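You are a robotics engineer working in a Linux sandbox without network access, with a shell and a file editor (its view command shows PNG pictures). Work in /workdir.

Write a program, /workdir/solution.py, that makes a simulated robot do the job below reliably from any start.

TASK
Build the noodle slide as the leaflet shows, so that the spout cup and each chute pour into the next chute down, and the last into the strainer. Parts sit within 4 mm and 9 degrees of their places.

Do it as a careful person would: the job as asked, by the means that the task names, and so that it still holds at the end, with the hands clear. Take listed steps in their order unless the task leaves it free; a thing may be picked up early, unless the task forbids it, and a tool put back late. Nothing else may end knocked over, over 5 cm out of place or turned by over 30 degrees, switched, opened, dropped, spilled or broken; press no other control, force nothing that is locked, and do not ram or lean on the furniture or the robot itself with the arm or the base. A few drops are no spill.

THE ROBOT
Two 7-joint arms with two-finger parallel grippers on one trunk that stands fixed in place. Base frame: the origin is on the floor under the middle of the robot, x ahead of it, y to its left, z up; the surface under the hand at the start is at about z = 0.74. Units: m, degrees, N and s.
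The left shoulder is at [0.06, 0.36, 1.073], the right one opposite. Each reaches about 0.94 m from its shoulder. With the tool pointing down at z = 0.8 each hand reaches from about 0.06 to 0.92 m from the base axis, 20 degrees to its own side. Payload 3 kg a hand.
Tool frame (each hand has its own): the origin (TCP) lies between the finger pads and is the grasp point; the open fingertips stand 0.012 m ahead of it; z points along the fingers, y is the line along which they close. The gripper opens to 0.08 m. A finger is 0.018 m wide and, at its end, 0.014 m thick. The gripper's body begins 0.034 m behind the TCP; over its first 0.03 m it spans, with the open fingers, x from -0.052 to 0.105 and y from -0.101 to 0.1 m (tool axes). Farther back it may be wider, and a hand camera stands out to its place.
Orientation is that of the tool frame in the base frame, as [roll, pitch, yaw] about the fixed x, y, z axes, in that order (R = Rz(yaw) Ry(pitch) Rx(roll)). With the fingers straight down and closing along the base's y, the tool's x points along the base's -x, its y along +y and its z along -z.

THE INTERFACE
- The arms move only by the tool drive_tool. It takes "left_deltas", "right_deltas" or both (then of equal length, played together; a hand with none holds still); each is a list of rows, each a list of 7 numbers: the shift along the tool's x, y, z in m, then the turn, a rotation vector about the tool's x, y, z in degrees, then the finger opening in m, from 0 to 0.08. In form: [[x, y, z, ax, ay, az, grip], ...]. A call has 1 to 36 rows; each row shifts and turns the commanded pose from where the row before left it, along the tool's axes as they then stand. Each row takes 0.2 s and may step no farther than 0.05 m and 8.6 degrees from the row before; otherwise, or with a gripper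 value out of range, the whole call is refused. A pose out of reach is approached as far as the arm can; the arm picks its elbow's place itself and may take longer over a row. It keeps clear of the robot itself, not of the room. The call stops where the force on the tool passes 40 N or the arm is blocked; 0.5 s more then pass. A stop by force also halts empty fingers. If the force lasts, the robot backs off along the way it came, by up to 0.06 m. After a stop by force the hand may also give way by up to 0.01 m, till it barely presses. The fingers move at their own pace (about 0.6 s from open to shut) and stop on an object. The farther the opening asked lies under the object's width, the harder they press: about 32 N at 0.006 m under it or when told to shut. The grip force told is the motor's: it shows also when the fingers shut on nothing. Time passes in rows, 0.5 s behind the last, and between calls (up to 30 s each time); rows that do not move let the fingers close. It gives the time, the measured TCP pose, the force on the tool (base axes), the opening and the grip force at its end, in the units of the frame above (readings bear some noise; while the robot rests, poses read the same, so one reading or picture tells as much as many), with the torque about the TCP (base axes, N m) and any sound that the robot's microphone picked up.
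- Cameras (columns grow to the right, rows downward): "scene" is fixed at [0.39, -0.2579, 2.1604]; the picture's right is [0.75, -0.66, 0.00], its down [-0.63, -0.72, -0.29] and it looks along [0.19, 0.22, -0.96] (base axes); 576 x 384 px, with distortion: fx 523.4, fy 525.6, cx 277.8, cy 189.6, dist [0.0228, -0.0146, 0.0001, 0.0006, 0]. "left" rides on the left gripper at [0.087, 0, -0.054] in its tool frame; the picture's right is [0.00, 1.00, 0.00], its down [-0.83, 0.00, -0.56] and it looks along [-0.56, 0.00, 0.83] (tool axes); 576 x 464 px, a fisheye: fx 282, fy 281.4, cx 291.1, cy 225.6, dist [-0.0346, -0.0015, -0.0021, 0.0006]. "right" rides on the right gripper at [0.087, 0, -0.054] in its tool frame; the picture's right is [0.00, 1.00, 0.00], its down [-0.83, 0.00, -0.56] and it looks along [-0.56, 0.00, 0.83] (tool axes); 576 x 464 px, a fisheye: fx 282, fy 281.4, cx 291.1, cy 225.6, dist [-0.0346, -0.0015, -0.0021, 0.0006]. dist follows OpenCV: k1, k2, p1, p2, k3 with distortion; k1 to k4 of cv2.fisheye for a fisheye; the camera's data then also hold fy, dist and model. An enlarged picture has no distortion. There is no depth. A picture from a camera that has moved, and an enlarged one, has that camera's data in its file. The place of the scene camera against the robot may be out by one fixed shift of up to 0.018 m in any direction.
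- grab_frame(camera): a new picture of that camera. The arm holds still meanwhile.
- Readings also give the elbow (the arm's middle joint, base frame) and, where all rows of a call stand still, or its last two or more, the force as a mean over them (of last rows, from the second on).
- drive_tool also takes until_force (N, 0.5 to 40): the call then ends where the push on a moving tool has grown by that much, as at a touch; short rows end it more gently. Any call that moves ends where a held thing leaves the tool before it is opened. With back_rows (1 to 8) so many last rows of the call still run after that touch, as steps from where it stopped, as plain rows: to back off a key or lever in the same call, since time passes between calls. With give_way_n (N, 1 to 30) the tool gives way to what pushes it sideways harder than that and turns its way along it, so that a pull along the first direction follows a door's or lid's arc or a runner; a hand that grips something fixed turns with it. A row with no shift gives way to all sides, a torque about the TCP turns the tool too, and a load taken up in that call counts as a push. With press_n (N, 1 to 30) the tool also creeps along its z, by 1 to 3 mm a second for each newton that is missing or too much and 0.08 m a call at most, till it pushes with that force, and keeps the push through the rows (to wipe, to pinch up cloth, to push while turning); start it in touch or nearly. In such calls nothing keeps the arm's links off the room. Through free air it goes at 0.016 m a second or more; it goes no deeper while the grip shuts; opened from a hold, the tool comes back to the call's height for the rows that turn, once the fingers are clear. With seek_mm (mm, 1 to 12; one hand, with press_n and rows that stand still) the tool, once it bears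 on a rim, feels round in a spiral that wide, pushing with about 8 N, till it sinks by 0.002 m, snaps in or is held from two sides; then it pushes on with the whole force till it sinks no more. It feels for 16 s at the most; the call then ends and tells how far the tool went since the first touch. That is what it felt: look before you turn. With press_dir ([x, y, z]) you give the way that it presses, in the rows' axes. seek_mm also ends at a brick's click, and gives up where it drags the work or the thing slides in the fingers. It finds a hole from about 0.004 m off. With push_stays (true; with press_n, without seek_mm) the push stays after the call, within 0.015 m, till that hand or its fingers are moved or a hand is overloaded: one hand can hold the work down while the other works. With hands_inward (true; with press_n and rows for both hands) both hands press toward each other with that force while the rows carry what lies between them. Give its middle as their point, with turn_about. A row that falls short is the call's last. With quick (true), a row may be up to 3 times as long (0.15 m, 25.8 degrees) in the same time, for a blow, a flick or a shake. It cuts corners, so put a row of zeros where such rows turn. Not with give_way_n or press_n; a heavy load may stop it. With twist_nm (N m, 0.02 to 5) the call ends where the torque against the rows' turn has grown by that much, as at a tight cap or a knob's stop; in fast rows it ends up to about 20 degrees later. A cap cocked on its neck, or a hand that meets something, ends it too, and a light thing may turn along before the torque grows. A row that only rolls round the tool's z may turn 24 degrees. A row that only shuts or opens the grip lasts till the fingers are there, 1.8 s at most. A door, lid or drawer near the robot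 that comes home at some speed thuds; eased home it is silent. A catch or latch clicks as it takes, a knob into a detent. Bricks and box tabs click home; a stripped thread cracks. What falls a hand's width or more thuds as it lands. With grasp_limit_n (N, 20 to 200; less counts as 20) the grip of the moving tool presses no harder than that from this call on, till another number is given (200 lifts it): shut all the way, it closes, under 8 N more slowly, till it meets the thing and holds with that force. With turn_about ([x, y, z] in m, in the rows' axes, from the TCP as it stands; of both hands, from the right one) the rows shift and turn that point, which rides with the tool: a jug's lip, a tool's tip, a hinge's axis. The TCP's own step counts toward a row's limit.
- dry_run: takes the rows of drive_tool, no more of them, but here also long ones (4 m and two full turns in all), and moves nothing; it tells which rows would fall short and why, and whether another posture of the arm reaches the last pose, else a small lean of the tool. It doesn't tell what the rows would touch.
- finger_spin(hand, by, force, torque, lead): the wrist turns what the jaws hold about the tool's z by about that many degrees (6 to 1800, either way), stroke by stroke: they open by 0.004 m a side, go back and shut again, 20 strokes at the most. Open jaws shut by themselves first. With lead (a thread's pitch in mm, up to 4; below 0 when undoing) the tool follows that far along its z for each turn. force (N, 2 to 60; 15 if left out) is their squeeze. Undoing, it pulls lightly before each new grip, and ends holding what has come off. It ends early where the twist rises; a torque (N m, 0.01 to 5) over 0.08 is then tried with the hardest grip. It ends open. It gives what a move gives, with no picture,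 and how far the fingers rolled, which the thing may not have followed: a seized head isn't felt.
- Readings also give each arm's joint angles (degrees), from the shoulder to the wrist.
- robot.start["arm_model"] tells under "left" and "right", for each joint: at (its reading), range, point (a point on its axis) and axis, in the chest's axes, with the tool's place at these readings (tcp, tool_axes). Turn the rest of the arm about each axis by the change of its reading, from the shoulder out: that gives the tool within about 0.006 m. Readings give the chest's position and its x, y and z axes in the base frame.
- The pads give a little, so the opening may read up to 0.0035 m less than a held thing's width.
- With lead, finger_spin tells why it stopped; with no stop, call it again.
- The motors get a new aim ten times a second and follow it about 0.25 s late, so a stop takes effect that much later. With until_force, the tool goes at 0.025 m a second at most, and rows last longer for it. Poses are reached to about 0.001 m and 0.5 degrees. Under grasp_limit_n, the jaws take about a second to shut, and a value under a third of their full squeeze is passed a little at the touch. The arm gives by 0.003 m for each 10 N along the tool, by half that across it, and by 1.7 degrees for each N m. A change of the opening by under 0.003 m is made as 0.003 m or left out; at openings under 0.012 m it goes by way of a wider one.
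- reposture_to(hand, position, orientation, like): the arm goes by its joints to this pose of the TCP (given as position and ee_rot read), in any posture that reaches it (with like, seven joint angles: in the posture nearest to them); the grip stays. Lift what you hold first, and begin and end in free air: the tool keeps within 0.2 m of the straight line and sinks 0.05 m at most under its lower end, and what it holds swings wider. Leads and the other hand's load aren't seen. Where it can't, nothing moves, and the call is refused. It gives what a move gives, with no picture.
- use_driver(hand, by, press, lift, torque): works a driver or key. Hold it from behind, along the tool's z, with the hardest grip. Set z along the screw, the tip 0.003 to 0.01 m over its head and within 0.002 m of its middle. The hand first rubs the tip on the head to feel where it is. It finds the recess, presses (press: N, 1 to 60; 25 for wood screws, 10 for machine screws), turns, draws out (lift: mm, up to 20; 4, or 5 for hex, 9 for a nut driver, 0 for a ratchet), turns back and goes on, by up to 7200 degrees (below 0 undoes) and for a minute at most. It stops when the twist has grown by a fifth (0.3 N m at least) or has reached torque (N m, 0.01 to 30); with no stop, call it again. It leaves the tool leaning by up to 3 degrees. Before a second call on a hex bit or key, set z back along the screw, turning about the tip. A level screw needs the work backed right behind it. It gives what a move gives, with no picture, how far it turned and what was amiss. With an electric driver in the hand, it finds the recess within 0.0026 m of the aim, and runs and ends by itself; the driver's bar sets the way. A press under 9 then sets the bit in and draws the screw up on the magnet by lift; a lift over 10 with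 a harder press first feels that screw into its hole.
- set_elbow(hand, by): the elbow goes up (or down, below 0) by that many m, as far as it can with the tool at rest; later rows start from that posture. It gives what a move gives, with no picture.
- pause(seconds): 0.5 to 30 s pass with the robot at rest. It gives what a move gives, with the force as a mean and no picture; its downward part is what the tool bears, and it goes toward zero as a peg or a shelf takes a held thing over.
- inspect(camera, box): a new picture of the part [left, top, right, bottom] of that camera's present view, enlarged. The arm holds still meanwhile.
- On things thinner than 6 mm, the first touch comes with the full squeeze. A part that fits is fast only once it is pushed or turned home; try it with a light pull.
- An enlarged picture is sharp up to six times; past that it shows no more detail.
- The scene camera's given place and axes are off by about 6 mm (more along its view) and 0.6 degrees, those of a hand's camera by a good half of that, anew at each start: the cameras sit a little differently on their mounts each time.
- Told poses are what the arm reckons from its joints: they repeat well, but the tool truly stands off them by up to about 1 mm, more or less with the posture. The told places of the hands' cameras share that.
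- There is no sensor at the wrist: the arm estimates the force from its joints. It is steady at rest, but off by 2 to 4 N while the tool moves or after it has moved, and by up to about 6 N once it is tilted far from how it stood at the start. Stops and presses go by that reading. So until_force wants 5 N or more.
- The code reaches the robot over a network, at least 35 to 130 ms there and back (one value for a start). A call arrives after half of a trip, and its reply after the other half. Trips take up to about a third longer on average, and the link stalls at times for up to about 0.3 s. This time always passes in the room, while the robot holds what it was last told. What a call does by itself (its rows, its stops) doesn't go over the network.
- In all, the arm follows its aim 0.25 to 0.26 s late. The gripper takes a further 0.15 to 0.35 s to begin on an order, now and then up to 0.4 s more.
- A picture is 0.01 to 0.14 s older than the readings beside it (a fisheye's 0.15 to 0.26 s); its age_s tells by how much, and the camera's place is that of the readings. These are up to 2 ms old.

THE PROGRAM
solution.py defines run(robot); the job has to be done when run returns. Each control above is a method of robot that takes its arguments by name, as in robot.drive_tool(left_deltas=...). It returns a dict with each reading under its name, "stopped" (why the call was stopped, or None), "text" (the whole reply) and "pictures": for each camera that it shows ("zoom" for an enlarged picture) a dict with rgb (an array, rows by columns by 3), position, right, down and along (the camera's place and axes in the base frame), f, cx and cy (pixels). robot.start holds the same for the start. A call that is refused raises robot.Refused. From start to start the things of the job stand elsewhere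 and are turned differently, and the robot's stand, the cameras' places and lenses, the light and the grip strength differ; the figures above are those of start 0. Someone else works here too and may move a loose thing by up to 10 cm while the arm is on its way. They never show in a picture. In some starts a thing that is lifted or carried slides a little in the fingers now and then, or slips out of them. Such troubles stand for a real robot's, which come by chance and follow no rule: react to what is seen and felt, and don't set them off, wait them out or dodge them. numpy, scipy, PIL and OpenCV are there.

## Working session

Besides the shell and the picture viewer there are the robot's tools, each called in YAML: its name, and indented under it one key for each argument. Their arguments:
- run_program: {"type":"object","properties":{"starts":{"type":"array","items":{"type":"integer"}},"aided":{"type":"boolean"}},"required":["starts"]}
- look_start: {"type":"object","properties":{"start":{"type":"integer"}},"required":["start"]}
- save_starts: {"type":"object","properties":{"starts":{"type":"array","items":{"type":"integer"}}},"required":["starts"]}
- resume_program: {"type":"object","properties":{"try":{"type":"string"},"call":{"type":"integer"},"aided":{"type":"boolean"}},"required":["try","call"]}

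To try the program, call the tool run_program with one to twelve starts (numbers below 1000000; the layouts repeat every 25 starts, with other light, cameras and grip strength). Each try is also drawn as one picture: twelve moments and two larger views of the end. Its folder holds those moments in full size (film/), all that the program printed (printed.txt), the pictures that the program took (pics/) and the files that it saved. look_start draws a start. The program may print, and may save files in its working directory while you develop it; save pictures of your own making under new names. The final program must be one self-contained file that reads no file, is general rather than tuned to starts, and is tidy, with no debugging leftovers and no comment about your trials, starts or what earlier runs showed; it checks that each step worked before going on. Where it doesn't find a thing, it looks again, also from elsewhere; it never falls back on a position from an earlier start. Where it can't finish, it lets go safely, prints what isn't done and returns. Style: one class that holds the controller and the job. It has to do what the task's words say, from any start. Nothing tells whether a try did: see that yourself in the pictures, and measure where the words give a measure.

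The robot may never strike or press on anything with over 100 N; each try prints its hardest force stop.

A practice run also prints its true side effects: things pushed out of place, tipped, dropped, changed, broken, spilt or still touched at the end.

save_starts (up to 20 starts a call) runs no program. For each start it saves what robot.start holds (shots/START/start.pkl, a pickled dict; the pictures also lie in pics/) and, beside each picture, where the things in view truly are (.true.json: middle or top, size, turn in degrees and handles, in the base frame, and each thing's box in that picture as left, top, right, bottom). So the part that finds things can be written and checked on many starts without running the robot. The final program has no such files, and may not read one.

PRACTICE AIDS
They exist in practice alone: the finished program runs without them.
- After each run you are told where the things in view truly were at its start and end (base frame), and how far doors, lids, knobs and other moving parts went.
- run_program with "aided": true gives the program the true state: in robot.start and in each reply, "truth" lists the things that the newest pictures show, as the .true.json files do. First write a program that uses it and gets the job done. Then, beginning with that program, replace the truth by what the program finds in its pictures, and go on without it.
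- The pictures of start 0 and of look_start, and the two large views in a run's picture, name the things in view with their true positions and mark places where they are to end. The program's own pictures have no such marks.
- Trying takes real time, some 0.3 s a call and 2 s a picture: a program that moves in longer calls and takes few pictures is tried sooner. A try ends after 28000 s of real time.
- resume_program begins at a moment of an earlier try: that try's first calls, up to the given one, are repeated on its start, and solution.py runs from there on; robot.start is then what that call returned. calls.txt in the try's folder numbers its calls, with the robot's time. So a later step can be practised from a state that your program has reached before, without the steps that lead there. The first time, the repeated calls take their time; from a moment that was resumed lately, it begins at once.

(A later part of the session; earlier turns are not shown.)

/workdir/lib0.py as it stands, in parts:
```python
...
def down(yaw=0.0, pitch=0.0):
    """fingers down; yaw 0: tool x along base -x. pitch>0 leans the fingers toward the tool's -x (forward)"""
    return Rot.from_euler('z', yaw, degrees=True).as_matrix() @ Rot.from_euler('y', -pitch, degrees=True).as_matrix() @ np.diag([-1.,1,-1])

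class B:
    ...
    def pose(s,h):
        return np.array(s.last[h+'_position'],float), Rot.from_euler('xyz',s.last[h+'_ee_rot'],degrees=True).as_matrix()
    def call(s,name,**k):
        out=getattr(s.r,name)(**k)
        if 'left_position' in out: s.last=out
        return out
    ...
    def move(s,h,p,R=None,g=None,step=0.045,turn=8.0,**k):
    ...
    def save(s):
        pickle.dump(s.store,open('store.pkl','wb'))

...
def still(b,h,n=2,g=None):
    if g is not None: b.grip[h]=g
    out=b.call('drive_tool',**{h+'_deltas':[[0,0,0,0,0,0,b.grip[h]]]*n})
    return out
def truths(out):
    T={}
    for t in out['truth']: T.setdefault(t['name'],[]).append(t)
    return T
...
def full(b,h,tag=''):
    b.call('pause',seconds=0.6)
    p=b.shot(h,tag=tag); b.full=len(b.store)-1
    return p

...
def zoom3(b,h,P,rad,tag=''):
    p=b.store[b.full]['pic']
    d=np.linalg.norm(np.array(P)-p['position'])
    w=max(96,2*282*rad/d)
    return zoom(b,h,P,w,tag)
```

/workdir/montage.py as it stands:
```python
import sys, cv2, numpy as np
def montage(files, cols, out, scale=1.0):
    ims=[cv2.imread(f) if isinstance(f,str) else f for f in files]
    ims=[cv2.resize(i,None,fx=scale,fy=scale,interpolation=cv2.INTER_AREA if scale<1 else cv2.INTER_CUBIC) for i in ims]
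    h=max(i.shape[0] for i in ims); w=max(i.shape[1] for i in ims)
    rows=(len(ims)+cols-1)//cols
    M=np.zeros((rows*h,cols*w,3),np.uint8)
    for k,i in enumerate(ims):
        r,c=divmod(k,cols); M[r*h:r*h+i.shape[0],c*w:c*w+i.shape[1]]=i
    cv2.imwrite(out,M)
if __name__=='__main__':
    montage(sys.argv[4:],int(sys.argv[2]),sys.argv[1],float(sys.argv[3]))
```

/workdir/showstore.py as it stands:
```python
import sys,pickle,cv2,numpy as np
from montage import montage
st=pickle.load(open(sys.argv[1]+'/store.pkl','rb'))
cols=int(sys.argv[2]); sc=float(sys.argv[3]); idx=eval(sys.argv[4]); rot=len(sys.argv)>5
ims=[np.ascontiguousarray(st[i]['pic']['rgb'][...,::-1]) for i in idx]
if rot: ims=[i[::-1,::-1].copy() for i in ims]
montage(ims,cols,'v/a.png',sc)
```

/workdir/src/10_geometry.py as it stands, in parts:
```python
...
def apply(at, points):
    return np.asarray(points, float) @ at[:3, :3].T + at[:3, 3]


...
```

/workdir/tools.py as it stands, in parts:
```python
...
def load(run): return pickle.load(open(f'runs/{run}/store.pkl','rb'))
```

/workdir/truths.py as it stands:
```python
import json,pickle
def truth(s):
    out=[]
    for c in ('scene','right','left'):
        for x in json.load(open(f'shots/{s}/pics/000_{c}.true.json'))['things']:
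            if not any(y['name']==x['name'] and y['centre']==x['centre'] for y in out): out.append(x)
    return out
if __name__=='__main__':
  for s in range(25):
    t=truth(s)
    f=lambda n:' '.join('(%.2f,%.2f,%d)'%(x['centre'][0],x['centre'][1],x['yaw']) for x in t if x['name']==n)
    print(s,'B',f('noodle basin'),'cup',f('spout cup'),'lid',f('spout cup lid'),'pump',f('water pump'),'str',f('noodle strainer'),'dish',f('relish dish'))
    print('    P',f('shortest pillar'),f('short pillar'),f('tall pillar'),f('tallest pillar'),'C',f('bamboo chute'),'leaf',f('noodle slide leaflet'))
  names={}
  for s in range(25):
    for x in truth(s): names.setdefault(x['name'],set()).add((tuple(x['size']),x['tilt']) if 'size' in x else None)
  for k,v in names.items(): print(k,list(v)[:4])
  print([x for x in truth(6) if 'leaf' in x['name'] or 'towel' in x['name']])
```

View /workdir/v/a.png

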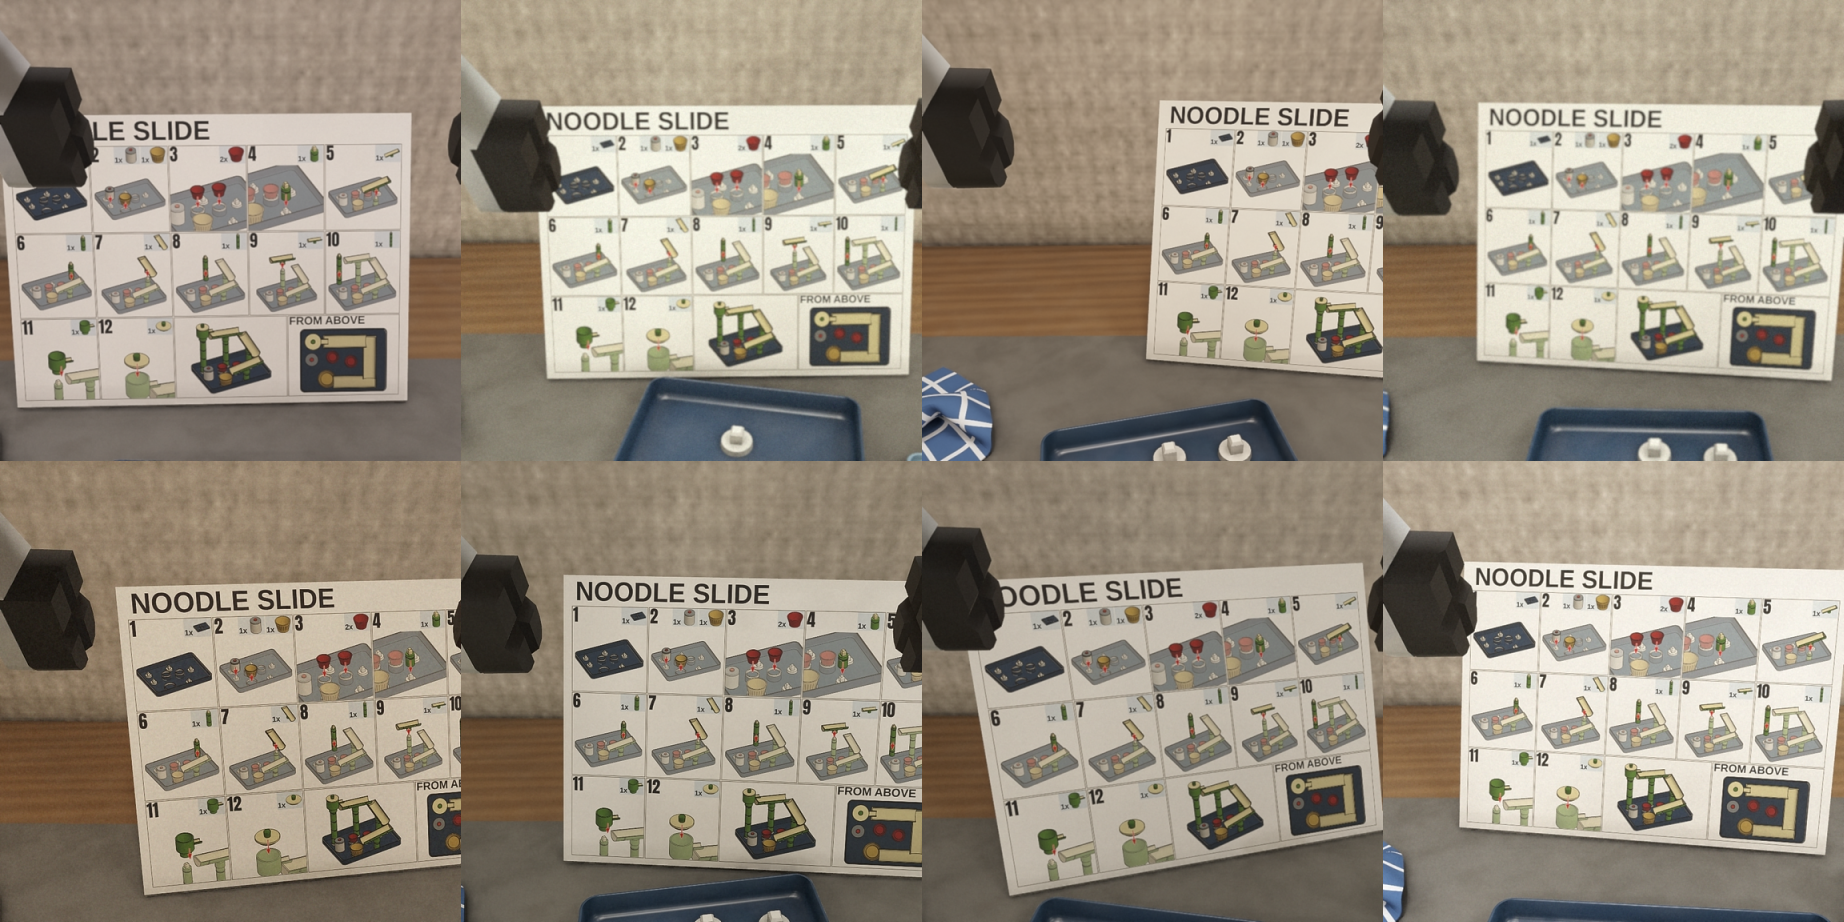

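```bash
cd /workdir; python3 showstore.py runs/013_start3 3 1.0 "[0,2,4,8,10,12]" r; python3 truths.py | head -52
```

```text
0 B (0.77,0.03,-92) cup (0.80,-0.20,-128) lid (0.68,-0.31,176) pump (0.80,-0.32,115) str (0.69,-0.23,-180) dish (0.57,-0.22,70) (0.58,-0.35,42)
    P (0.72,0.48,2) (0.67,0.47,2) (0.61,0.47,2) (0.56,0.47,2) C (0.65,0.25,2) (0.64,0.33,2) (0.64,0.40,2) leaf 
1 B (0.76,0.06,-91) cup (0.88,-0.24,-5) lid (0.71,-0.26,152) pump (0.79,-0.25,161) str (0.69,-0.15,-126) dish (0.59,-0.14,-159) (0.62,-0.26,-34)
    P (0.75,0.53,-5) (0.69,0.54,-5) (0.64,0.54,-5) (0.58,0.55,-5) C (0.64,0.32,-5) (0.65,0.40,-5) (0.66,0.47,-5) leaf 
2 B (0.77,0.01,-87) cup (0.82,-0.22,-52) lid (0.73,-0.33,91) pump (0.82,-0.34,-56) str (0.65,-0.21,-27) dish (0.57,-0.23,93) (0.62,-0.32,-177)
    P (0.73,0.47,3) (0.67,0.47,3) (0.62,0.47,3) (0.56,0.47,3) C (0.65,0.25,3) (0.65,0.32,3) (0.65,0.40,3) leaf 
3 B (0.83,-0.00,-10) cup (0.85,-0.24,54) lid (0.74,-0.32,177) pump (0.81,-0.35,150) str (0.74,-0.25,79) dish (0.65,-0.24,122) (0.66,-0.31,107)
    P (0.79,0.47,0) (0.73,0.47,0) (0.68,0.47,0) (0.62,0.47,0) C (0.70,0.24,0) (0.70,0.32,0) (0.70,0.40,0) leaf 
4 B (0.74,-0.07,-87) cup (0.80,-0.32,167) lid (0.66,-0.45,-96) pump (0.77,-0.45,103) str (0.67,-0.29,113) dish (0.59,-0.33,180) (0.59,-0.41,180)
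    P (0.74,0.36,0) (0.68,0.36,0) (0.63,0.36,0) (0.57,0.36,0) C (0.65,0.14,0) (0.65,0.22,0) (0.65,0.30,0) leaf 
5 B (0.74,-0.11,-94) cup (0.83,-0.37,-33) lid (0.69,-0.47,180) pump (0.77,-0.49,-156) str (0.72,-0.40,-90) dish (0.63,-0.40,-15) (0.59,-0.47,180)
    P (0.74,0.33,0) (0.69,0.33,0) (0.63,0.33,0) (0.57,0.33,0) C (0.66,0.11,0) (0.66,0.18,0) (0.69,0.27,5) leaf 
6 B (0.79,-0.02,-167) cup (0.93,-0.35,84) lid (0.73,-0.44,-179) pump (0.94,-0.44,55) str (0.76,-0.36,-98) dish (0.65,-0.31,10) (0.61,-0.45,-59)
    P (0.79,0.41,0) (0.74,0.41,0) (0.68,0.41,0) (0.62,0.41,0) C (0.71,0.19,0) (0.71,0.26,0) (0.71,0.34,0) leaf 
7 B (0.75,0.07,-87) cup (0.89,-0.21,69) lid (0.69,-0.28,-180) pump (0.76,-0.19,-180) str (0.68,-0.20,-106) dish (0.57,-0.18,-24) (0.59,-0.24,-93)
    P (0.74,0.52,0) (0.68,0.52,0) (0.63,0.52,0) (0.57,0.52,0) C (0.65,0.29,0) (0.65,0.37,0) (0.65,0.45,0) leaf 
8 B (0.77,-0.03,-83) cup (0.87,-0.34,-130) lid (0.68,-0.39,-34) pump (0.77,-0.36,-120) str (0.74,-0.27,-162) dish (0.59,-0.27,-180) (0.60,-0.38,5)
    P (0.75,0.42,-5) (0.69,0.42,-5) (0.64,0.43,-5) (0.58,0.43,-5) C (0.64,0.21,-5) (0.65,0.28,-5) (0.66,0.36,-5) leaf 
9 B (0.75,0.01,-91) cup (0.90,-0.27,-55) lid (0.72,-0.31,-96) pump (0.89,-0.36,-91) str (0.76,-0.22,27) dish (0.58,-0.20,131) (0.59,-0.35,81)
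    P (0.74,0.47,0) (0.68,0.47,0) (0.63,0.47,0) (0.57,0.47,0) C (0.63,0.25,-1) (0.65,0.32,0) (0.65,0.40,0) leaf 
10 B (0.80,-0.13,178) cup (0.85,-0.42,142) lid (0.73,-0.46,164) pump (0.93,-0.51,-4) str (0.73,-0.37,-101) dish (0.62,-0.40,-170) (0.66,-0.48,76)
    P (0.79,0.33,1) (0.73,0.33,1) (0.68,0.33,1) (0.62,0.33,1) C (0.71,0.11,1) (0.70,0.18,1) (0.70,0.26,1) leaf 
11 B (0.79,-0.08,-90) cup (0.93,-0.30,64) lid (0.74,-0.42,180) pump (0.92,-0.46,128) str (0.76,-0.31,35) dish (0.65,-0.36,52) (0.64,-0.45,-117)
    P (0.80,0.36,-3) (0.74,0.36,-3) (0.69,0.37,-3) (0.63,0.37,-3) C (0.67,0.15,-5) (0.70,0.22,-3) (0.71,0.30,-3) leaf 
12 B (0.75,0.08,-94) cup (0.80,-0.18,58) lid (0.70,-0.29,-176) pump (0.80,-0.28,85) str (0.68,-0.16,-12) dish (0.60,-0.20,-176) (0.60,-0.31,-139)
    P (0.73,0.54,3) (0.67,0.53,3) (0.62,0.53,3) (0.56,0.53,3) C (0.66,0.31,3) (0.65,0.39,3) (0.65,0.46,3) leaf 
13 B (0.74,-0.12,-93) cup (0.81,-0.37,-165) lid (0.66,-0.49,-69) pump (0.89,-0.51,-61) str (0.69,-0.38,180) dish (0.59,-0.40,73) (0.61,-0.33,-2)
    P (0.72,0.33,0) (0.67,0.33,0) (0.61,0.33,0) (0.55,0.33,0) C (0.59,0.12,-178) (0.64,0.18,0) (0.64,0.26,0) leaf 
14 B (0.83,-0.04,-94) cup (0.84,-0.27,-90) lid (0.72,-0.40,-74) pump (0.83,-0.37,172) str (0.72,-0.28,-92) dish (0.65,-0.28,180) (0.65,-0.36,180)
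    P (0.79,0.42,-2) (0.73,0.42,-2) (0.67,0.43,-2) (0.62,0.43,-2) C (0.69,0.20,-2) (0.69,0.28,-2) (0.70,0.36,-2) leaf 
15 B (0.78,0.04,-171) cup (0.88,-0.23,85) lid (0.62,-0.35,165) pump (0.81,-0.35,35) str (0.72,-0.25,-160) dish (0.59,-0.20,28) (0.61,-0.28,90)
    P (0.72,0.48,1) (0.67,0.48,1) (0.61,0.48,1) (0.56,0.48,1) C (0.59,0.27,-1) (0.64,0.34,1) (0.58,0.40,-178) leaf 
16 B (0.76,0.00,-84) cup (0.87,-0.27,-55) lid (0.58,-0.40,97) pump (0.77,-0.38,114) str (0.70,-0.24,59) dish (0.61,-0.24,20) (0.57,-0.31,-93)
    P (0.73,0.45,1) (0.67,0.45,1) (0.61,0.45,1) (0.56,0.45,1) C (0.65,0.23,1) (0.64,0.31,1) (0.64,0.38,1) leaf 
17 B (0.78,0.03,-99) cup (0.89,-0.23,-90) lid (0.69,-0.33,179) pump (0.81,-0.35,-122) str (0.73,-0.20,64) dish (0.58,-0.19,-61) (0.59,-0.32,179)
    P (0.74,0.48,-2) (0.69,0.48,-2) (0.63,0.48,-2) (0.58,0.49,-2) C (0.61,0.27,-1) (0.65,0.34,-2) (0.62,0.41,-10) leaf 
18 B (0.81,0.03,167) cup (0.94,-0.25,113) lid (0.76,-0.38,30) pump (0.81,-0.27,70) str (0.74,-0.28,180) dish (0.62,-0.25,-58) (0.66,-0.39,49)
    P (0.78,0.46,-1) (0.73,0.46,-1) (0.67,0.46,-1) (0.62,0.46,-1) C (0.69,0.24,-1) (0.69,0.31,-1) (0.70,0.39,-1) leaf 
19 B (0.76,-0.06,172) cup (0.81,-0.31,105) lid (0.73,-0.41,-92) pump (0.82,-0.40,61) str (0.71,-0.31,77) dish (0.62,-0.29,-71) (0.65,-0.39,113)
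    P (0.72,0.41,0) (0.67,0.41,0) (0.61,0.41,0) (0.55,0.41,0) C (0.64,0.19,0) (0.64,0.27,0) (0.67,0.34,-178) leaf 
20 B (0.79,-0.07,-94) cup (0.93,-0.29,-24) lid (0.74,-0.42,180) pump (0.81,-0.42,-61) str (0.80,-0.30,70) dish (0.65,-0.37,-35) (0.62,-0.45,-97)
    P (0.78,0.38,2) (0.73,0.38,2) (0.67,0.38,2) (0.62,0.37,2) C (0.71,0.16,2) (0.65,0.23,-170) (0.71,0.32,175) leaf 
21 B (0.81,0.02,-92) cup (0.91,-0.20,107) lid (0.74,-0.33,180) pump (0.86,-0.35,137) str (0.77,-0.24,-121) dish (0.67,-0.18,109) (0.65,-0.32,180)
    P (0.79,0.47,0) (0.73,0.47,0) (0.68,0.47,0) (0.62,0.47,0) C (0.70,0.24,0) (0.66,0.32,1) (0.68,0.40,-171) leaf 
22 B (0.76,-0.12,-91) cup (0.82,-0.35,-41) lid (0.70,-0.44,-93) pump (0.82,-0.45,19) str (0.71,-0.37,176) dish (0.62,-0.32,121) (0.58,-0.48,-76)
    P (0.73,0.32,1) (0.68,0.32,1) (0.62,0.32,1) (0.56,0.32,1) C (0.65,0.10,1) (0.65,0.17,1) (0.67,0.24,-179) leaf 
23 B (0.78,-0.06,166) cup (0.86,-0.28,-141) lid (0.71,-0.41,87) pump (0.81,-0.41,-33) str (0.72,-0.30,45) dish (0.56,-0.30,148) (0.62,-0.43,168)
    P (0.74,0.39,-4) (0.69,0.40,-4) (0.63,0.40,-4) (0.58,0.41,-4) C (0.64,0.18,-4) (0.65,0.25,-4) (0.65,0.33,-4) leaf 
24 B (0.79,0.04,-88) cup (0.79,-0.20,-90) lid (0.70,-0.28,179) pump (0.78,-0.31,70) str (0.71,-0.20,4) dish (0.59,-0.19,65) (0.59,-0.30,-180)
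    P (0.74,0.48,1) (0.69,0.48,1) (0.63,0.48,1) (0.58,0.48,1) C (0.61,0.26,-2) (0.66,0.34,1) (0.60,0.41,-2) leaf 
noodle basin [((0.3, 0.22, 0.032), 0)]
shortest pillar [((0.026, 0.026, 0.05), 0)]
```

View /workdir/v/a.png

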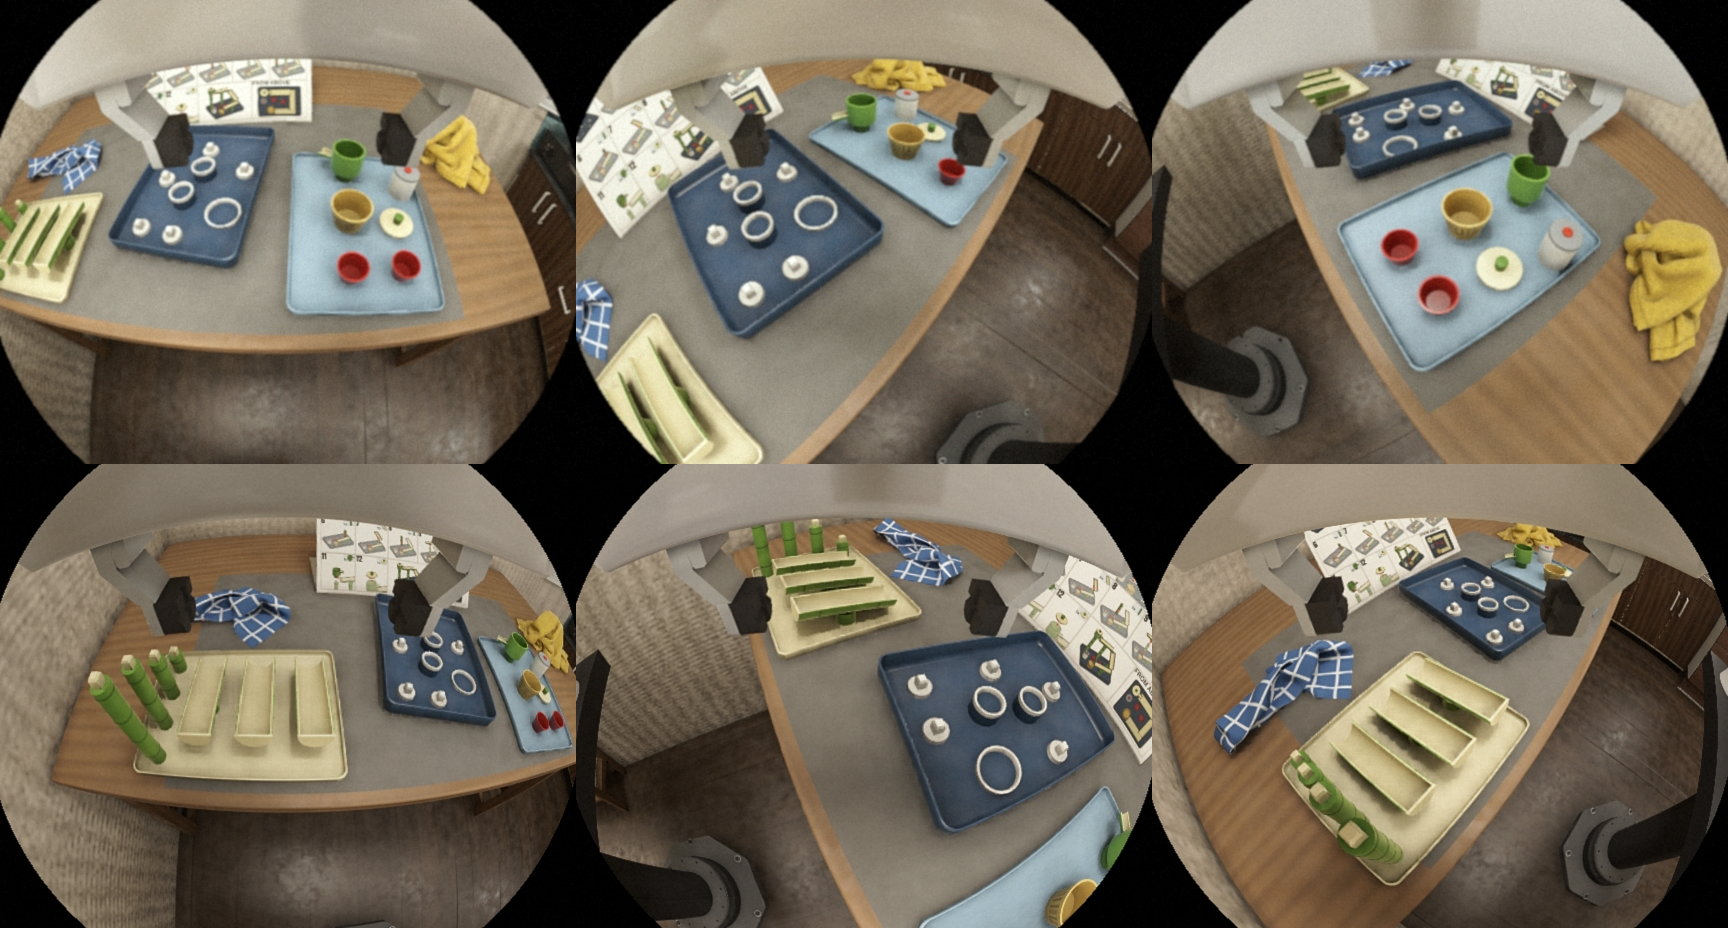

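```bash
cd /workdir; python3 - <<'E'
from truths import truth
import collections
names=collections.defaultdict(set)
for s in range(25):
    for x in truth(s): names[x['name']].add((tuple(x.get('size',())),x.get('tilt')))
for k,v in names.items(): print(k,len(v),sorted(v)[:5])
print(truth(0)[0]); print([x for x in truth(3) if 'pump' in x['name'] or 'tray' in x['name']])
E
cat > body.py <<'E'

def run(robot):
    b=B(robot); b.loud=False
    T=truths(robot.start)
    def tr(name,k=0):
        out=b.call('grab_frame',camera='scene'); t=truths(out).get(name)
        return t and [(x['centre'],x['yaw'],x['tilt']) for x in t]
    Bs=T['noodle basin'][0]; c=np.array(Bs['centre']); yw=Bs['yaw']
    Rz=Rot.from_euler('z',yw,degrees=True)
    peg=c+Rz.apply([0.038,-0.075,0]); peg[2]=0.752
    b.move('right',[0.45,-0.45,1.1],down(0))
    P=T['shortest pillar'][0]; p=np.array(P['centre']); foot=p[2]-0.025
    print('pillar',P['centre'],P['yaw'],'basin',c,yw)
    H=0.035+0.0135
    b.move('left',[p[0],p[1],1.0],down(P['yaw']),g=0.03)
    b.move('left',[p[0],p[1],foot+H],step=0.02); still(b,'left',2); o=still(b,'left',1,g=0.0); o=still(b,'left',2)
    print('width',o['left_gripper_width'],o['left_finger_force'],o['left_position'])
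    b.move('left',[p[0],p[1],1.0])
    print('truth in reply',[(x['name'],x['centre']) for x in b.last['truth'] if 'shortest' in x['name']])
    y0=(yw+45)%90-45
    def state(tag):
        o=b.last; t=[x for x in o['truth'] if x['name']=='shortest pillar']; bb=[x for x in o['truth'] if x['name']=='noodle basin']
        print(tag,'foot mm %.1f'%((o['left_position'][2]-H-0.752)*1000),'F',o['left_ft_force'],'M',o['left_moment'],'stop',o['stopped'],'w',o['left_gripper_width'],[(x['centre'],x['yaw'],x['tilt']) for x in t+bb],o.get('sound'))
    def goto(dx,dy,dyaw,z): b.move('left',peg+[dx,dy,H+z],down(y0+dyaw)); still(b,'left',2)
    b.move('left',peg+[0,0,0.2],down(y0)); goto(0,0,0,0.03); full(b,'left'); zoom3(b,'left',peg+[0,0,0.03],0.05)
    state('hover')
    for z in (16,14,12,10,8,6,4,2,1,0,-1,-2,-3):
        goto(0,0,0,z*0.001); state('z%d'%z)
        if 'click' in b.last['text']: print(b.last['text'])
    print(b.last['text'])
    for z in (0,2,4,8,12,20):
        goto(0,0,0,z*0.001); state('up z%d'%z)
    b.save()
E
cat lib0.py body.py > solution.py
```

```text
noodle basin 1 [((0.3, 0.22, 0.032), 0)]
shortest pillar 1 [((0.026, 0.026, 0.05), 0)]
short pillar 1 [((0.026, 0.026, 0.099), 0)]
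tall pillar 1 [((0.026, 0.026, 0.148), 0)]
tallest pillar 1 [((0.026, 0.026, 0.185), 0)]
bamboo chute 1 [((0.152, 0.046, 0.053), 0)]
spout cup 1 [((0.079, 0.054, 0.062), 0)]
spout cup lid 1 [((0.056, 0.056, 0.025), 0)]
water pump 1 [((0.045, 0.045, 0.055), 0)]
noodle strainer 1 [((0.062, 0.062, 0.041), 0)]
relish dish 1 [((0.044, 0.042, 0.027), 0)]
blue tray 1 [((0.22, 0.3, 0.014), 0)]
cream tray 1 [((0.23, 0.3, 0.014), 0)]
tea towel 1 [((), None)]
{'name': 'noodle basin', 'centre': [0.765, 0.031, 0.756], 'size': [0.3, 0.22, 0.032], 'yaw': -92.0, 'tilt': 0, 'foot_top_z': [0.74, 0.772], 'box': [241, 115, 366, 213]}
[{'name': 'water pump', 'centre': [0.811, -0.351, 0.771], 'size': [0.045, 0.045, 0.055], 'yaw': 150.0, 'tilt': 0, 'foot_top_z': [0.744, 0.799], 'box': [382, 93, 401, 112]}, {'name': 'cream tray', 'centre': [0.705, 0.35, 0.747], 'size': [0.23, 0.3, 0.014], 'yaw': 0.0, 'tilt': 0, 'foot_top_z': [0.74, 0.754], 'box': [154, 166, 265, 251]}, {'name': 'blue tray', 'centre': [0.744, -0.268, 0.747], 'size': [0.22, 0.3, 0.014], 'yaw': -93.0, 'tilt': 0, 'foot_top_z': [0.74, 0.754], 'box': [331, 82, 421, 183]}]
```

run_program:
  starts: [0]
  aided: true

```text
start 0: the program ran to its end; ended at 55 s after 51 calls; force stops 0; side effects: slide short is still touched; picture: runs/014_start0/film.png
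truly, at the start (base frame, m): noodle basin middle [0.765, 0.031, 0.756], turned -92.0 degrees; shortest pillar middle [0.724, 0.476, 0.769], turned 2.0 degrees; short pillar middle [0.668, 0.473, 0.793], turned 2.0 degrees; tall pillar middle [0.612, 0.471, 0.818], turned 2.0 degrees; tallest pillar middle [0.556, 0.468, 0.836], turned 2.0 degrees; bamboo chute middle [0.648, 0.251, 0.77], turned 2.0 degrees; bamboo chute middle [0.644, 0.327, 0.77], turned 2.0 degrees; bamboo chute middle [0.641, 0.403, 0.77], turned 2.0 degrees; spout cup middle [0.802, -0.202, 0.775], turned -128.0 degrees; spout cup lid middle [0.684, -0.308, 0.756], turned 176.0 degrees; water pump middle [0.804, -0.319, 0.771], turned 115.0 degrees; noodle strainer middle [0.69, -0.225, 0.764], turned -180.0 degrees; relish dish middle [0.568, -0.222, 0.757], turned 70.0 degrees; relish dish middle [0.577, -0.347, 0.757], turned 42.0 degrees; blue tray middle [0.695, -0.27, 0.747], turned -90.0 degrees; cream tray middle [0.645, 0.357, 0.747], turned 2.0 degrees
truly, at the end (base frame, m): noodle basin middle [0.763, 0.031, 0.756], turned -92.0 degrees; shortest pillar middle [0.687, -0.005, 0.798], turned -2.0 degrees; short pillar middle [0.668, 0.473, 0.793], turned 2.0 degrees; tall pillar middle [0.612, 0.471, 0.818], turned 2.0 degrees; tallest pillar middle [0.556, 0.468, 0.836], turned 2.0 degrees; bamboo chute middle [0.648, 0.251, 0.77], turned 2.0 degrees; bamboo chute middle [0.644, 0.327, 0.77], turned 2.0 degrees; bamboo chute middle [0.641, 0.403, 0.77], turned 2.0 degrees; spout cup middle [0.802, -0.202, 0.775], turned -128.0 degrees; spout cup lid middle [0.684, -0.308, 0.756], turned 176.0 degrees; water pump middle [0.804, -0.319, 0.771], turned 115.0 degrees; noodle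 strainer middle [0.69, -0.225, 0.764], turned -180.0 degrees; relish dish middle [0.568, -0.222, 0.757], turned 70.0 degrees; relish dish middle [0.577, -0.347, 0.757], turned 42.0 degrees; blue tray middle [0.695, -0.27, 0.747], turned -90.0 degrees; cream tray middle [0.645, 0.357, 0.747], turned 2.0 degrees
1.2] M [0.19, -0.3, 0.06] stop None w 0.011 [([0.688, -0.004, 0.779], -2.0, 0), ([0.764, 0.031, 0.756], -92.0, 0)] None
z0 foot mm -0.1 F [0.2, -0.4, 1.0] M [0.08, -0.27, 0.04] stop None w 0.011 [([0.687, -0.005, 0.778], -2.0, 0), ([0.764, 0.031, 0.756], -92.0, 0)] None
z-1 foot mm -0.6 F [0.1, -0.6, 2.9] M [0.06, -0.31, 0.08] stop None w 0.011 [([0.687, -0.005, 0.777], -2.0, 0), ([0.764, 0.031, 0.756], -92.0, 0)] None
z-2 foot mm -0.6 F [-0.6, 0.3, 5.1] M [0.08, -0.2, 0.05] stop None w 0.011 [([0.687, -0.005, 0.777], -2.0, 0), ([0.764, 0.031, 0.756], -92.0, 0)] None
z-3 foot mm -0.6 F [-1.6, 0.8, 8.0] M [0.0, -0.29, 0.04] stop None w 0.011 [([0.688, -0.005, 0.777], -2.0, 0), ([0.764, 0.031, 0.756], -92.0, 0)] None
clock: 43.6
left_position: [0.6891, -0.0046, 0.7999]
left_ee_rot: [-180.0, -0.1, 177.9]
left_ft_force: [-1.6, 0.8, 8.0]
left_mean force: [-1.66, 0.78, 8.2]
left_moment: [0.0, -0.29, 0.04]
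left_gripper_width: 0.011
left_finger_force: 32.0
left_joint angles: [25.9, 52.0, 5.4, 80.2, -5.7, 48.2, 30.9]
left_elbow: [0.3261, 0.2219, 1.203]
right_position: [0.4496, -0.4497, 1.0998]
right_ee_rot: [-180.0, 0.0, -179.9]
right_ft_force: [0.2, -1.2, 0.4]
right_mean force: [0.29, -1.25, 0.32]
right_moment: [0.19, 0.02, -0.12]
right_gripper_width: 0.08
right_finger_force: 0.1
right_joint angles: [-2.2, -27.7, -9.7, 141.8, -4.9, 65.6, -8.8]
right_elbow: [-0.015, -0.3711, 1.3909]
left joints allow a turn about the tool's z of: [260.0, -110.0]
chest position: [-0.0003, 0.0, 1.0729]
chest axes: [[1.0, 0.0, 0.0002], [0.0, 1.0, 0.0], [-0.0002, 0.0, 1.0]]
up z0 foot mm -0.7 F [-0.3, -0.4, 7.8] M [-0.02, -0.32, 0.05] stop None w 0.011 [([0.688, -0.005, 0.777], -2.0, 0), ([0.764, 0.031, 0.756], -92.0, 0)] None
up z2 foot mm -0.7 F [2.3, -1.9, 3.0] M [-0.02, -0.26, 0.04] stop None w 0.011 [([0.687, -0.004, 0.777], -2.0, 1), ([0.764, 0.031, 0.756], -92.0, 0)] None
up z4 foot mm 3.4 F [0.0, -0.9, -1.5] M [0.09, -0.31, 0.02] stop None w 0.011 [([0.687, -0.004, 0.781], -2.0, 0), ([0.763, 0.031, 0.756], -92.0, 0)] None
up z8 foot mm 7.7 F [-0.9, 0.3, -2.1] M [0.14, -0.19, 0.04] stop None w 0.011 [([0.687, -0.004, 0.785], -2.0, 0), ([0.763, 0.031, 0.756], -92.0, 0)] None
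up z12 foot mm 11.8 F [0.7, -1.1, -1.6] M [0.17, -0.07, 0.13] stop None w 0.011 [([0.687, -0.004, 0.79], -2.0, 0), ([0.763, 0.031, 0.756], -92.0, 0)] None
up z20 foot mm 20.2 F [0.6, -0.6, -0.3] M [0.1, -0.17, 0.12] stop None w 0.011 [([0.687, -0.005, 0.798], -2.0, 0), ([0.763, 0.031, 0.756], -92.0, 0)] None
```

```bash
cd /workdir; head -16 runs/014_start0/printed.txt | cut -c1-220; python3 showstore.py runs/014_start0 2 1.0 "[0,1]" r
```

```text
pillar [0.724, 0.476, 0.769] 2.0 basin [0.765 0.031 0.756] -92.0
width 0.011 31.8 [0.7248, 0.4765, 0.7919]
truth in reply [('shortest pillar', [0.723, 0.476, 0.977])]
hover foot mm 30.1 F [-1.3, -0.7, -0.1] M [-0.07, -0.26, 0.02] stop None w 0.011 [([0.687, -0.004, 0.808], -2.0, 0), ([0.765, 0.031, 0.756], -92.0, 0)] None
z16 foot mm 16.0 F [0.0, 0.4, 0.6] M [0.0, -0.2, 0.01] stop None w 0.011 [([0.687, -0.005, 0.794], -2.0, 1), ([0.765, 0.031, 0.756], -92.0, 0)] None
z14 foot mm 14.2 F [-0.1, -0.8, 0.8] M [0.15, -0.24, 0.01] stop None w 0.011 [([0.688, -0.005, 0.792], -2.0, 0), ([0.765, 0.031, 0.756], -92.0, 0)] None
z12 foot mm 12.1 F [1.7, -0.5, 1.0] M [0.15, -0.22, 0.04] stop None w 0.011 [([0.688, -0.004, 0.79], -2.0, 0), ([0.765, 0.031, 0.756], -92.0, 0)] None
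z10 foot mm 11.4 F [2.5, 0.5, 2.4] M [0.0, -0.44, 0.05] stop None w 0.011 [([0.688, -0.005, 0.789], -2.0, 0), ([0.765, 0.031, 0.756], -92.0, 0)] None
z8 foot mm 6.7 F [2.9, 0.1, 2.2] M [0.06, -0.42, 0.05] stop None w 0.011 [([0.687, -0.004, 0.784], -2.0, 0), ([0.764, 0.031, 0.756], -92.0, 0)] None
z6 foot mm 5.8 F [2.2, 0.7, 2.1] M [0.04, -0.42, 0.0] stop None w 0.011 [([0.687, -0.005, 0.783], -2.0, 0), ([0.764, 0.031, 0.756], -92.0, 0)] None
z4 foot mm 4.0 F [0.1, 0.6, 1.0] M [-0.02, -0.23, 0.06] stop None w 0.011 [([0.687, -0.005, 0.782], -2.0, 0), ([0.764, 0.031, 0.756], -92.0, 0)] None
z2 foot mm 2.0 F [-0.3, -0.4, 0.9] M [0.12, -0.33, 0.05] stop None w 0.011 [([0.687, -0.004, 0.78], -2.0, 0), ([0.764, 0.031, 0.756], -92.0, 0)] None
z1 foot mm 1.0 F [-0.6, -0.9, 1.2] M [0.19, -0.3, 0.06] stop None w 0.011 [([0.688, -0.004, 0.779], -2.0, 0), ([0.764, 0.031, 0.756], -92.0, 0)] None
z0 foot mm -0.1 F [0.2, -0.4, 1.0] M [0.08, -0.27, 0.04] stop None w 0.011 [([0.687, -0.005, 0.778], -2.0, 0), ([0.764, 0.031, 0.756], -92.0, 0)] None
z-1 foot mm -0.6 F [0.1, -0.6, 2.9] M [0.06, -0.31, 0.08] stop None w 0.011 [([0.687, -0.005, 0.777], -2.0, 0), ([0.764, 0.031, 0.756], -92.0, 0)] None
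z-2 foot mm -0.6 F [-0.6, 0.3, 5.1] M [0.08, -0.2, 0.05] stop None w 0.011 [([0.687, -0.005, 0.777], -2.0, 0), ([0.764, 0.031, 0.756], -92.0, 0)] None
```

View /workdir/v/a.png

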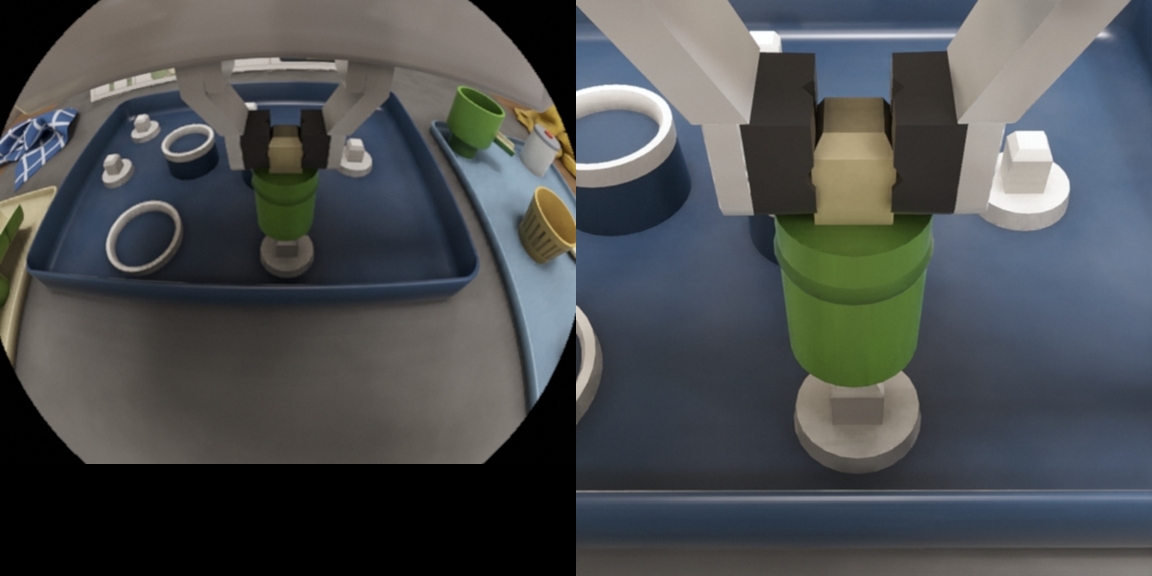

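```bash
cd /workdir; cat > body.py <<'E'

def run(robot):
    b=B(robot); b.loud=False
    T=truths(robot.start)
    Bs=T['noodle basin'][0]
    b.move('right',[0.45,-0.45,1.1],down(0))
    def now(n): return [x for x in b.last['truth'] if x['name']==n][0]
    def pegof(u,v):
        q=now('noodle basin'); p=np.array(q['centre'])+Rot.from_euler('z',q['yaw'],degrees=True).apply([u,v,0]); p[2]=0.752; return p,(q['yaw']+45)%90-45
    def state(tag,n,H):
        o=b.last
        print(tag,'foot %.1f'%((o['left_position'][2]-H-0.752)*1000),'F',o['left_ft_force'],'stop',o['stopped'] and o['stopped'][:60],[(x['centre'],x['yaw'],x['tilt']) for x in (now(n),now('noodle basin'))],o.get('sound'))
    for n,h in (('shortest pillar',0.035),('tallest pillar',0.170)):
        P=T[n][0]; p=np.array(P['centre']); H=h+0.0135
        b.move('left',[p[0],p[1],1.0],down(P['yaw']),g=0.03)
        b.move('left',[p[0],p[1],0.744+H],step=0.02); still(b,'left',2); o=still(b,'left',1,g=0.0); o=still(b,'left',2)
        b.move('left',[p[0],p[1],0.83+H+0.03])
        uv=(0.038,-0.075) if h<0.1 else (-0.110,0.004)
        peg,y0=pegof(*uv)
        b.move('left',peg+[0,0,0.1+H],down(y0))
        for dx,dy,dw in ((0,0,0),(0,1.5,0),(0,2.5,0),(0,3.5,0),(2.5,0,0),(3.5,0,0),(0,0,6),(0,0,12),(0,0,20),(0,0,0)):
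            peg,y0=pegof(*uv); t=peg+[dx/1000,dy/1000,H]
            b.move('left',t+[0,0,0.02],down(y0+dw)); still(b,'left',2)
            b.move('left',t+[0,0,-0.004],down(y0+dw),step=0.004,until_force=8); still(b,'left',2)
            state(f'{dx},{dy},{dw}',n,H)
            if (dx,dy,dw)==(0,0,0):
                o=b.call('drive_tool',left_deltas=[[0,0,0,0,0,0,0]]*8,press_n=25); state('press',n,H)
            last=b.pose('left')
            b.move('left',last[0]+[0,0,0.02],step=0.01)
        b.move('left',last[0],step=0.004,until_force=8); still(b,'left',1,g=0.03); still(b,'left',2); state('open',n,H)
        b.move('left',last[0]+[0,0,0.1]); b.call('pause',seconds=1); state('free',n,H)
    b.save()
E
cat lib0.py body.py > solution.py
```

```text
(no output)
```

run_program:
  starts: [0]
  aided: true

```text
start 0: the program ran to its end; ended at 173 s after 129 calls; force stops 0; side effects: none; picture: runs/015_start0/film.png
truly, at the start (base frame, m): noodle basin middle [0.765, 0.031, 0.756], turned -92.0 degrees; shortest pillar middle [0.724, 0.476, 0.769], turned 2.0 degrees; short pillar middle [0.668, 0.473, 0.793], turned 2.0 degrees; tall pillar middle [0.612, 0.471, 0.818], turned 2.0 degrees; tallest pillar middle [0.556, 0.468, 0.836], turned 2.0 degrees; bamboo chute middle [0.648, 0.251, 0.77], turned 2.0 degrees; bamboo chute middle [0.644, 0.327, 0.77], turned 2.0 degrees; bamboo chute middle [0.641, 0.403, 0.77], turned 2.0 degrees; spout cup middle [0.802, -0.202, 0.775], turned -128.0 degrees; spout cup lid middle [0.684, -0.308, 0.756], turned 176.0 degrees; water pump middle [0.804, -0.319, 0.771], turned 115.0 degrees; noodle strainer middle [0.69, -0.225, 0.764], turned -180.0 degrees; relish dish middle [0.568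, -0.222, 0.757], turned 70.0 degrees; relish dish middle [0.577, -0.347, 0.757], turned 42.0 degrees; blue tray middle [0.695, -0.27, 0.747], turned -90.0 degrees; cream tray middle [0.645, 0.357, 0.747], turned 2.0 degrees
truly, at the end (base frame, m): noodle basin middle [0.76, 0.036, 0.756], turned -93.0 degrees; shortest pillar middle [0.683, 0.003, 0.777], turned -3.0 degrees; short pillar middle [0.668, 0.473, 0.793], turned 2.0 degrees; tall pillar middle [0.612, 0.471, 0.818], turned 2.0 degrees; tallest pillar middle [0.77, 0.145, 0.845], turned -3.0 degrees; bamboo chute middle [0.648, 0.251, 0.77], turned 2.0 degrees; bamboo chute middle [0.644, 0.327, 0.77], turned 2.0 degrees; bamboo chute middle [0.641, 0.403, 0.77], turned 2.0 degrees; spout cup middle [0.802, -0.202, 0.775], turned -128.0 degrees; spout cup lid middle [0.684, -0.308, 0.756], turned 176.0 degrees; water pump middle [0.804, -0.319, 0.771], turned 115.0 degrees; noodle strainer middle [0.69, -0.225, 0.764], turned -180.0 degrees; relish dish middle [0.568, -0.222, 0.757], turned 70.0 degrees; relish dish middle [0.577, -0.347, 0.757], turned 42.0 degrees; noodle slide leaflet middle [1.075, 0.091, 0.873], turned -89.0 degrees; cream tray middle [0.645, 0.357, 0.747], turned 2.0 degrees
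 lies on the row's line, as far along as the tool got
0,1.5,0 foot -0.1 F [-0.3, -1.8, 1.2] stop None [([0.77, 0.146, 0.845], -3.0, 0), ([0.76, 0.036, 0.756], -93.0, 0)] None
stopped stopped in row 6 (left hand): the force on the tool changed by as much as was asked; the commanded pose now lies on the row's line, as far along as the tool got
0,2.5,0 foot -0.1 F [1.2, -0.9, 0.8] stop None [([0.77, 0.147, 0.845], -3.0, 1), ([0.76, 0.036, 0.756], -93.0, 0)] None
stopped stopped in row 7 (left hand): the force on the tool changed by as much as was asked; the commanded pose now lies on the row's line, as far along as the tool got
0,3.5,0 foot -0.1 F [0.3, -0.5, 0.3] stop None [([0.771, 0.147, 0.845], -3.0, 1), ([0.76, 0.036, 0.756], -93.0, 0)] None
stopped stopped in row 7 (left hand): the force on the tool changed by as much as was asked; the commanded pose now lies on the row's line, as far along as the tool got
2.5,0,0 foot 0.0 F [-0.4, -0.8, 1.9] stop None [([0.772, 0.145, 0.845], -3.0, 1), ([0.76, 0.036, 0.756], -93.0, 0)] None
3.5,0,0 foot 0.0 F [-1.8, -1.0, 6.2] stop None [([0.772, 0.145, 0.845], -3.0, 1), ([0.76, 0.036, 0.756], -93.0, 0)] None
stopped stopped in row 4 (left hand): the force on the tool changed by as much as was asked; the commanded pose now lies on the row's line, as far along as the tool got
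0,0,6 foot 14.8 F [0.5, -1.0, 0.5] stop None [([0.769, 0.146, 0.86], 3.0, 1), ([0.76, 0.036, 0.756], -93.0, 0)] None
stopped stopped in row 3 (left hand): the force on the tool changed by as much as was asked; the commanded pose now lies on the row's line, as far along as the tool got
0,0,12 foot 15.0 F [-0.2, -1.4, 1.2] stop None [([0.768, 0.145, 0.86], 9.0, 1), ([0.76, 0.036, 0.756], -93.0, 0)] None
stopped stopped in row 4 (left hand): the force on the tool changed by as much as was asked; the commanded pose now lies on the row's line, as far along as the tool got
0,0,20 foot 14.9 F [0.2, 0.3, -0.5] stop None [([0.769, 0.145, 0.86], 17.0, 1), ([0.76, 0.036, 0.756], -93.0, 0)] None
0,0,0 foot -0.2 F [0.5, -1.0, 7.2] stop None [([0.771, 0.145, 0.844], -3.0, 0), ([0.76, 0.036, 0.756], -93.0, 0)] None
press foot -0.4 F [-1.2, -0.2, 24.2] stop None [([0.771, 0.145, 0.844], -3.0, 0), ([0.76, 0.036, 0.756], -93.0, 0)] None
open foot 0.1 F [0.8, -0.4, 0.3] stop None [([0.77, 0.145, 0.845], -3.0, 0), ([0.76, 0.036, 0.756], -93.0, 0)] None
free foot 99.9 F [1.2, -0.1, 0.5] stop None [([0.77, 0.145, 0.845], -3.0, 0), ([0.76, 0.036, 0.756], -93.0, 0)] None
```

```bash
cd /workdir; head -15 runs/015_start0/printed.txt | cut -c1-220
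```

```text
stopped stopped in row 6 (left hand): the force on the tool changed by as much as was asked; the commanded pose now lies on the row's line, as far along as the tool got
0,0,0 foot 0.0 F [3.3, -2.7, 0.8] stop None [([0.688, -0.004, 0.778], -2.0, 0), ([0.765, 0.031, 0.756], -92.0, 0)] None
press foot -0.6 F [-5.4, 3.5, 23.6] stop None [([0.689, -0.005, 0.777], -2.0, 0), ([0.765, 0.031, 0.756], -92.0, 0)] None
stopped stopped in row 7 (left hand): the force on the tool changed by as much as was asked; the commanded pose now lies on the row's line, as far along as the tool got
0,1.5,0 foot -0.5 F [0.8, -2.9, 0.9] stop None [([0.686, -0.003, 0.777], -2.0, 0), ([0.763, 0.032, 0.756], -92.0, 0)] None
stopped stopped in row 6 (left hand): the force on the tool changed by as much as was asked; the commanded pose now lies on the row's line, as far along as the tool got
0,2.5,0 foot 10.5 F [1.7, -3.8, -0.3] stop None [([0.684, 0.0, 0.788], -3.0, 0), ([0.762, 0.033, 0.756], -93.0, 0)] None
stopped stopped in row 6 (left hand): the force on the tool changed by as much as was asked; the commanded pose now lies on the row's line, as far along as the tool got
0,3.5,0 foot -0.4 F [0.7, -3.6, 1.1] stop None [([0.684, 0.001, 0.777], -3.0, 0), ([0.761, 0.034, 0.756], -93.0, 0)] None
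stopped stopped in row 7 (left hand): the force on the tool changed by as much as was asked; the commanded pose now lies on the row's line, as far along as the tool got
2.5,0,0 foot -0.7 F [-1.6, -1.5, 0.9] stop None [([0.684, 0.002, 0.777], -4.0, 0), ([0.761, 0.035, 0.756], -94.0, 0)] None
stopped stopped in row 5 (left hand): the force on the tool changed by as much as was asked; the commanded pose now lies on the row's line, as far along as the tool got
3.5,0,0 foot 11.1 F [-0.9, -0.6, 0.0] stop None [([0.687, 0.003, 0.789], -4.0, 0), ([0.763, 0.036, 0.756], -94.0, 0)] None
stopped stopped in row 6 (left hand): the force on the tool changed by as much as was asked; the commanded pose now lies on the row's line, as far along as the tool got
0,0,6 foot 9.9 F [3.5, -0.5, -0.2] stop None [([0.685, 0.003, 0.788], 2.0, 0), ([0.762, 0.036, 0.756], -94.0, 0)] None
```

```bash
cd /workdir; python3 - <<'E'
import pickle,numpy as np
from truths import truth
for s in (0,3,6,10,13,15,17,20):
    st=pickle.load(open(f'runs/013_start{s}/store.pkl','rb'))
    seen={}
    for o in st:
        for x in o['truth']: seen[x['name']]=x
    print(s,seen['noodle basin']['centre'],{k:v for k,v in seen['noodle slide leaflet'].items() if k not in('name','box')},'cup',seen['spout cup']['centre'],seen['spout cup']['foot_top_z'],seen['water pump']['foot_top_z'])
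print(seen.keys())
print([(x['name'],x.get('centre'),x.get('size')) for x in seen.values() if x['name'] in('tea towel','t-shirt')])
for s in range(25):
    t=truth(s); f=lambda n:[(x['centre'][:2],x['yaw']) for x in t if x['name']==n]
    print(s,[x['foot_top_z'][0] for x in t if x['name']=='noodle basin'],f('noodle basin'),f('blue tray'),f('cream tray'))
st=pickle.load(open('shots/3/start.pkl','rb')); print(st['arm_model']['left']); print(st['chest position'])
E
```

```text
Traceback (most recent call last):
  File "<stdin>", line 8, in <module>
KeyError: 'noodle slide leaflet'
```

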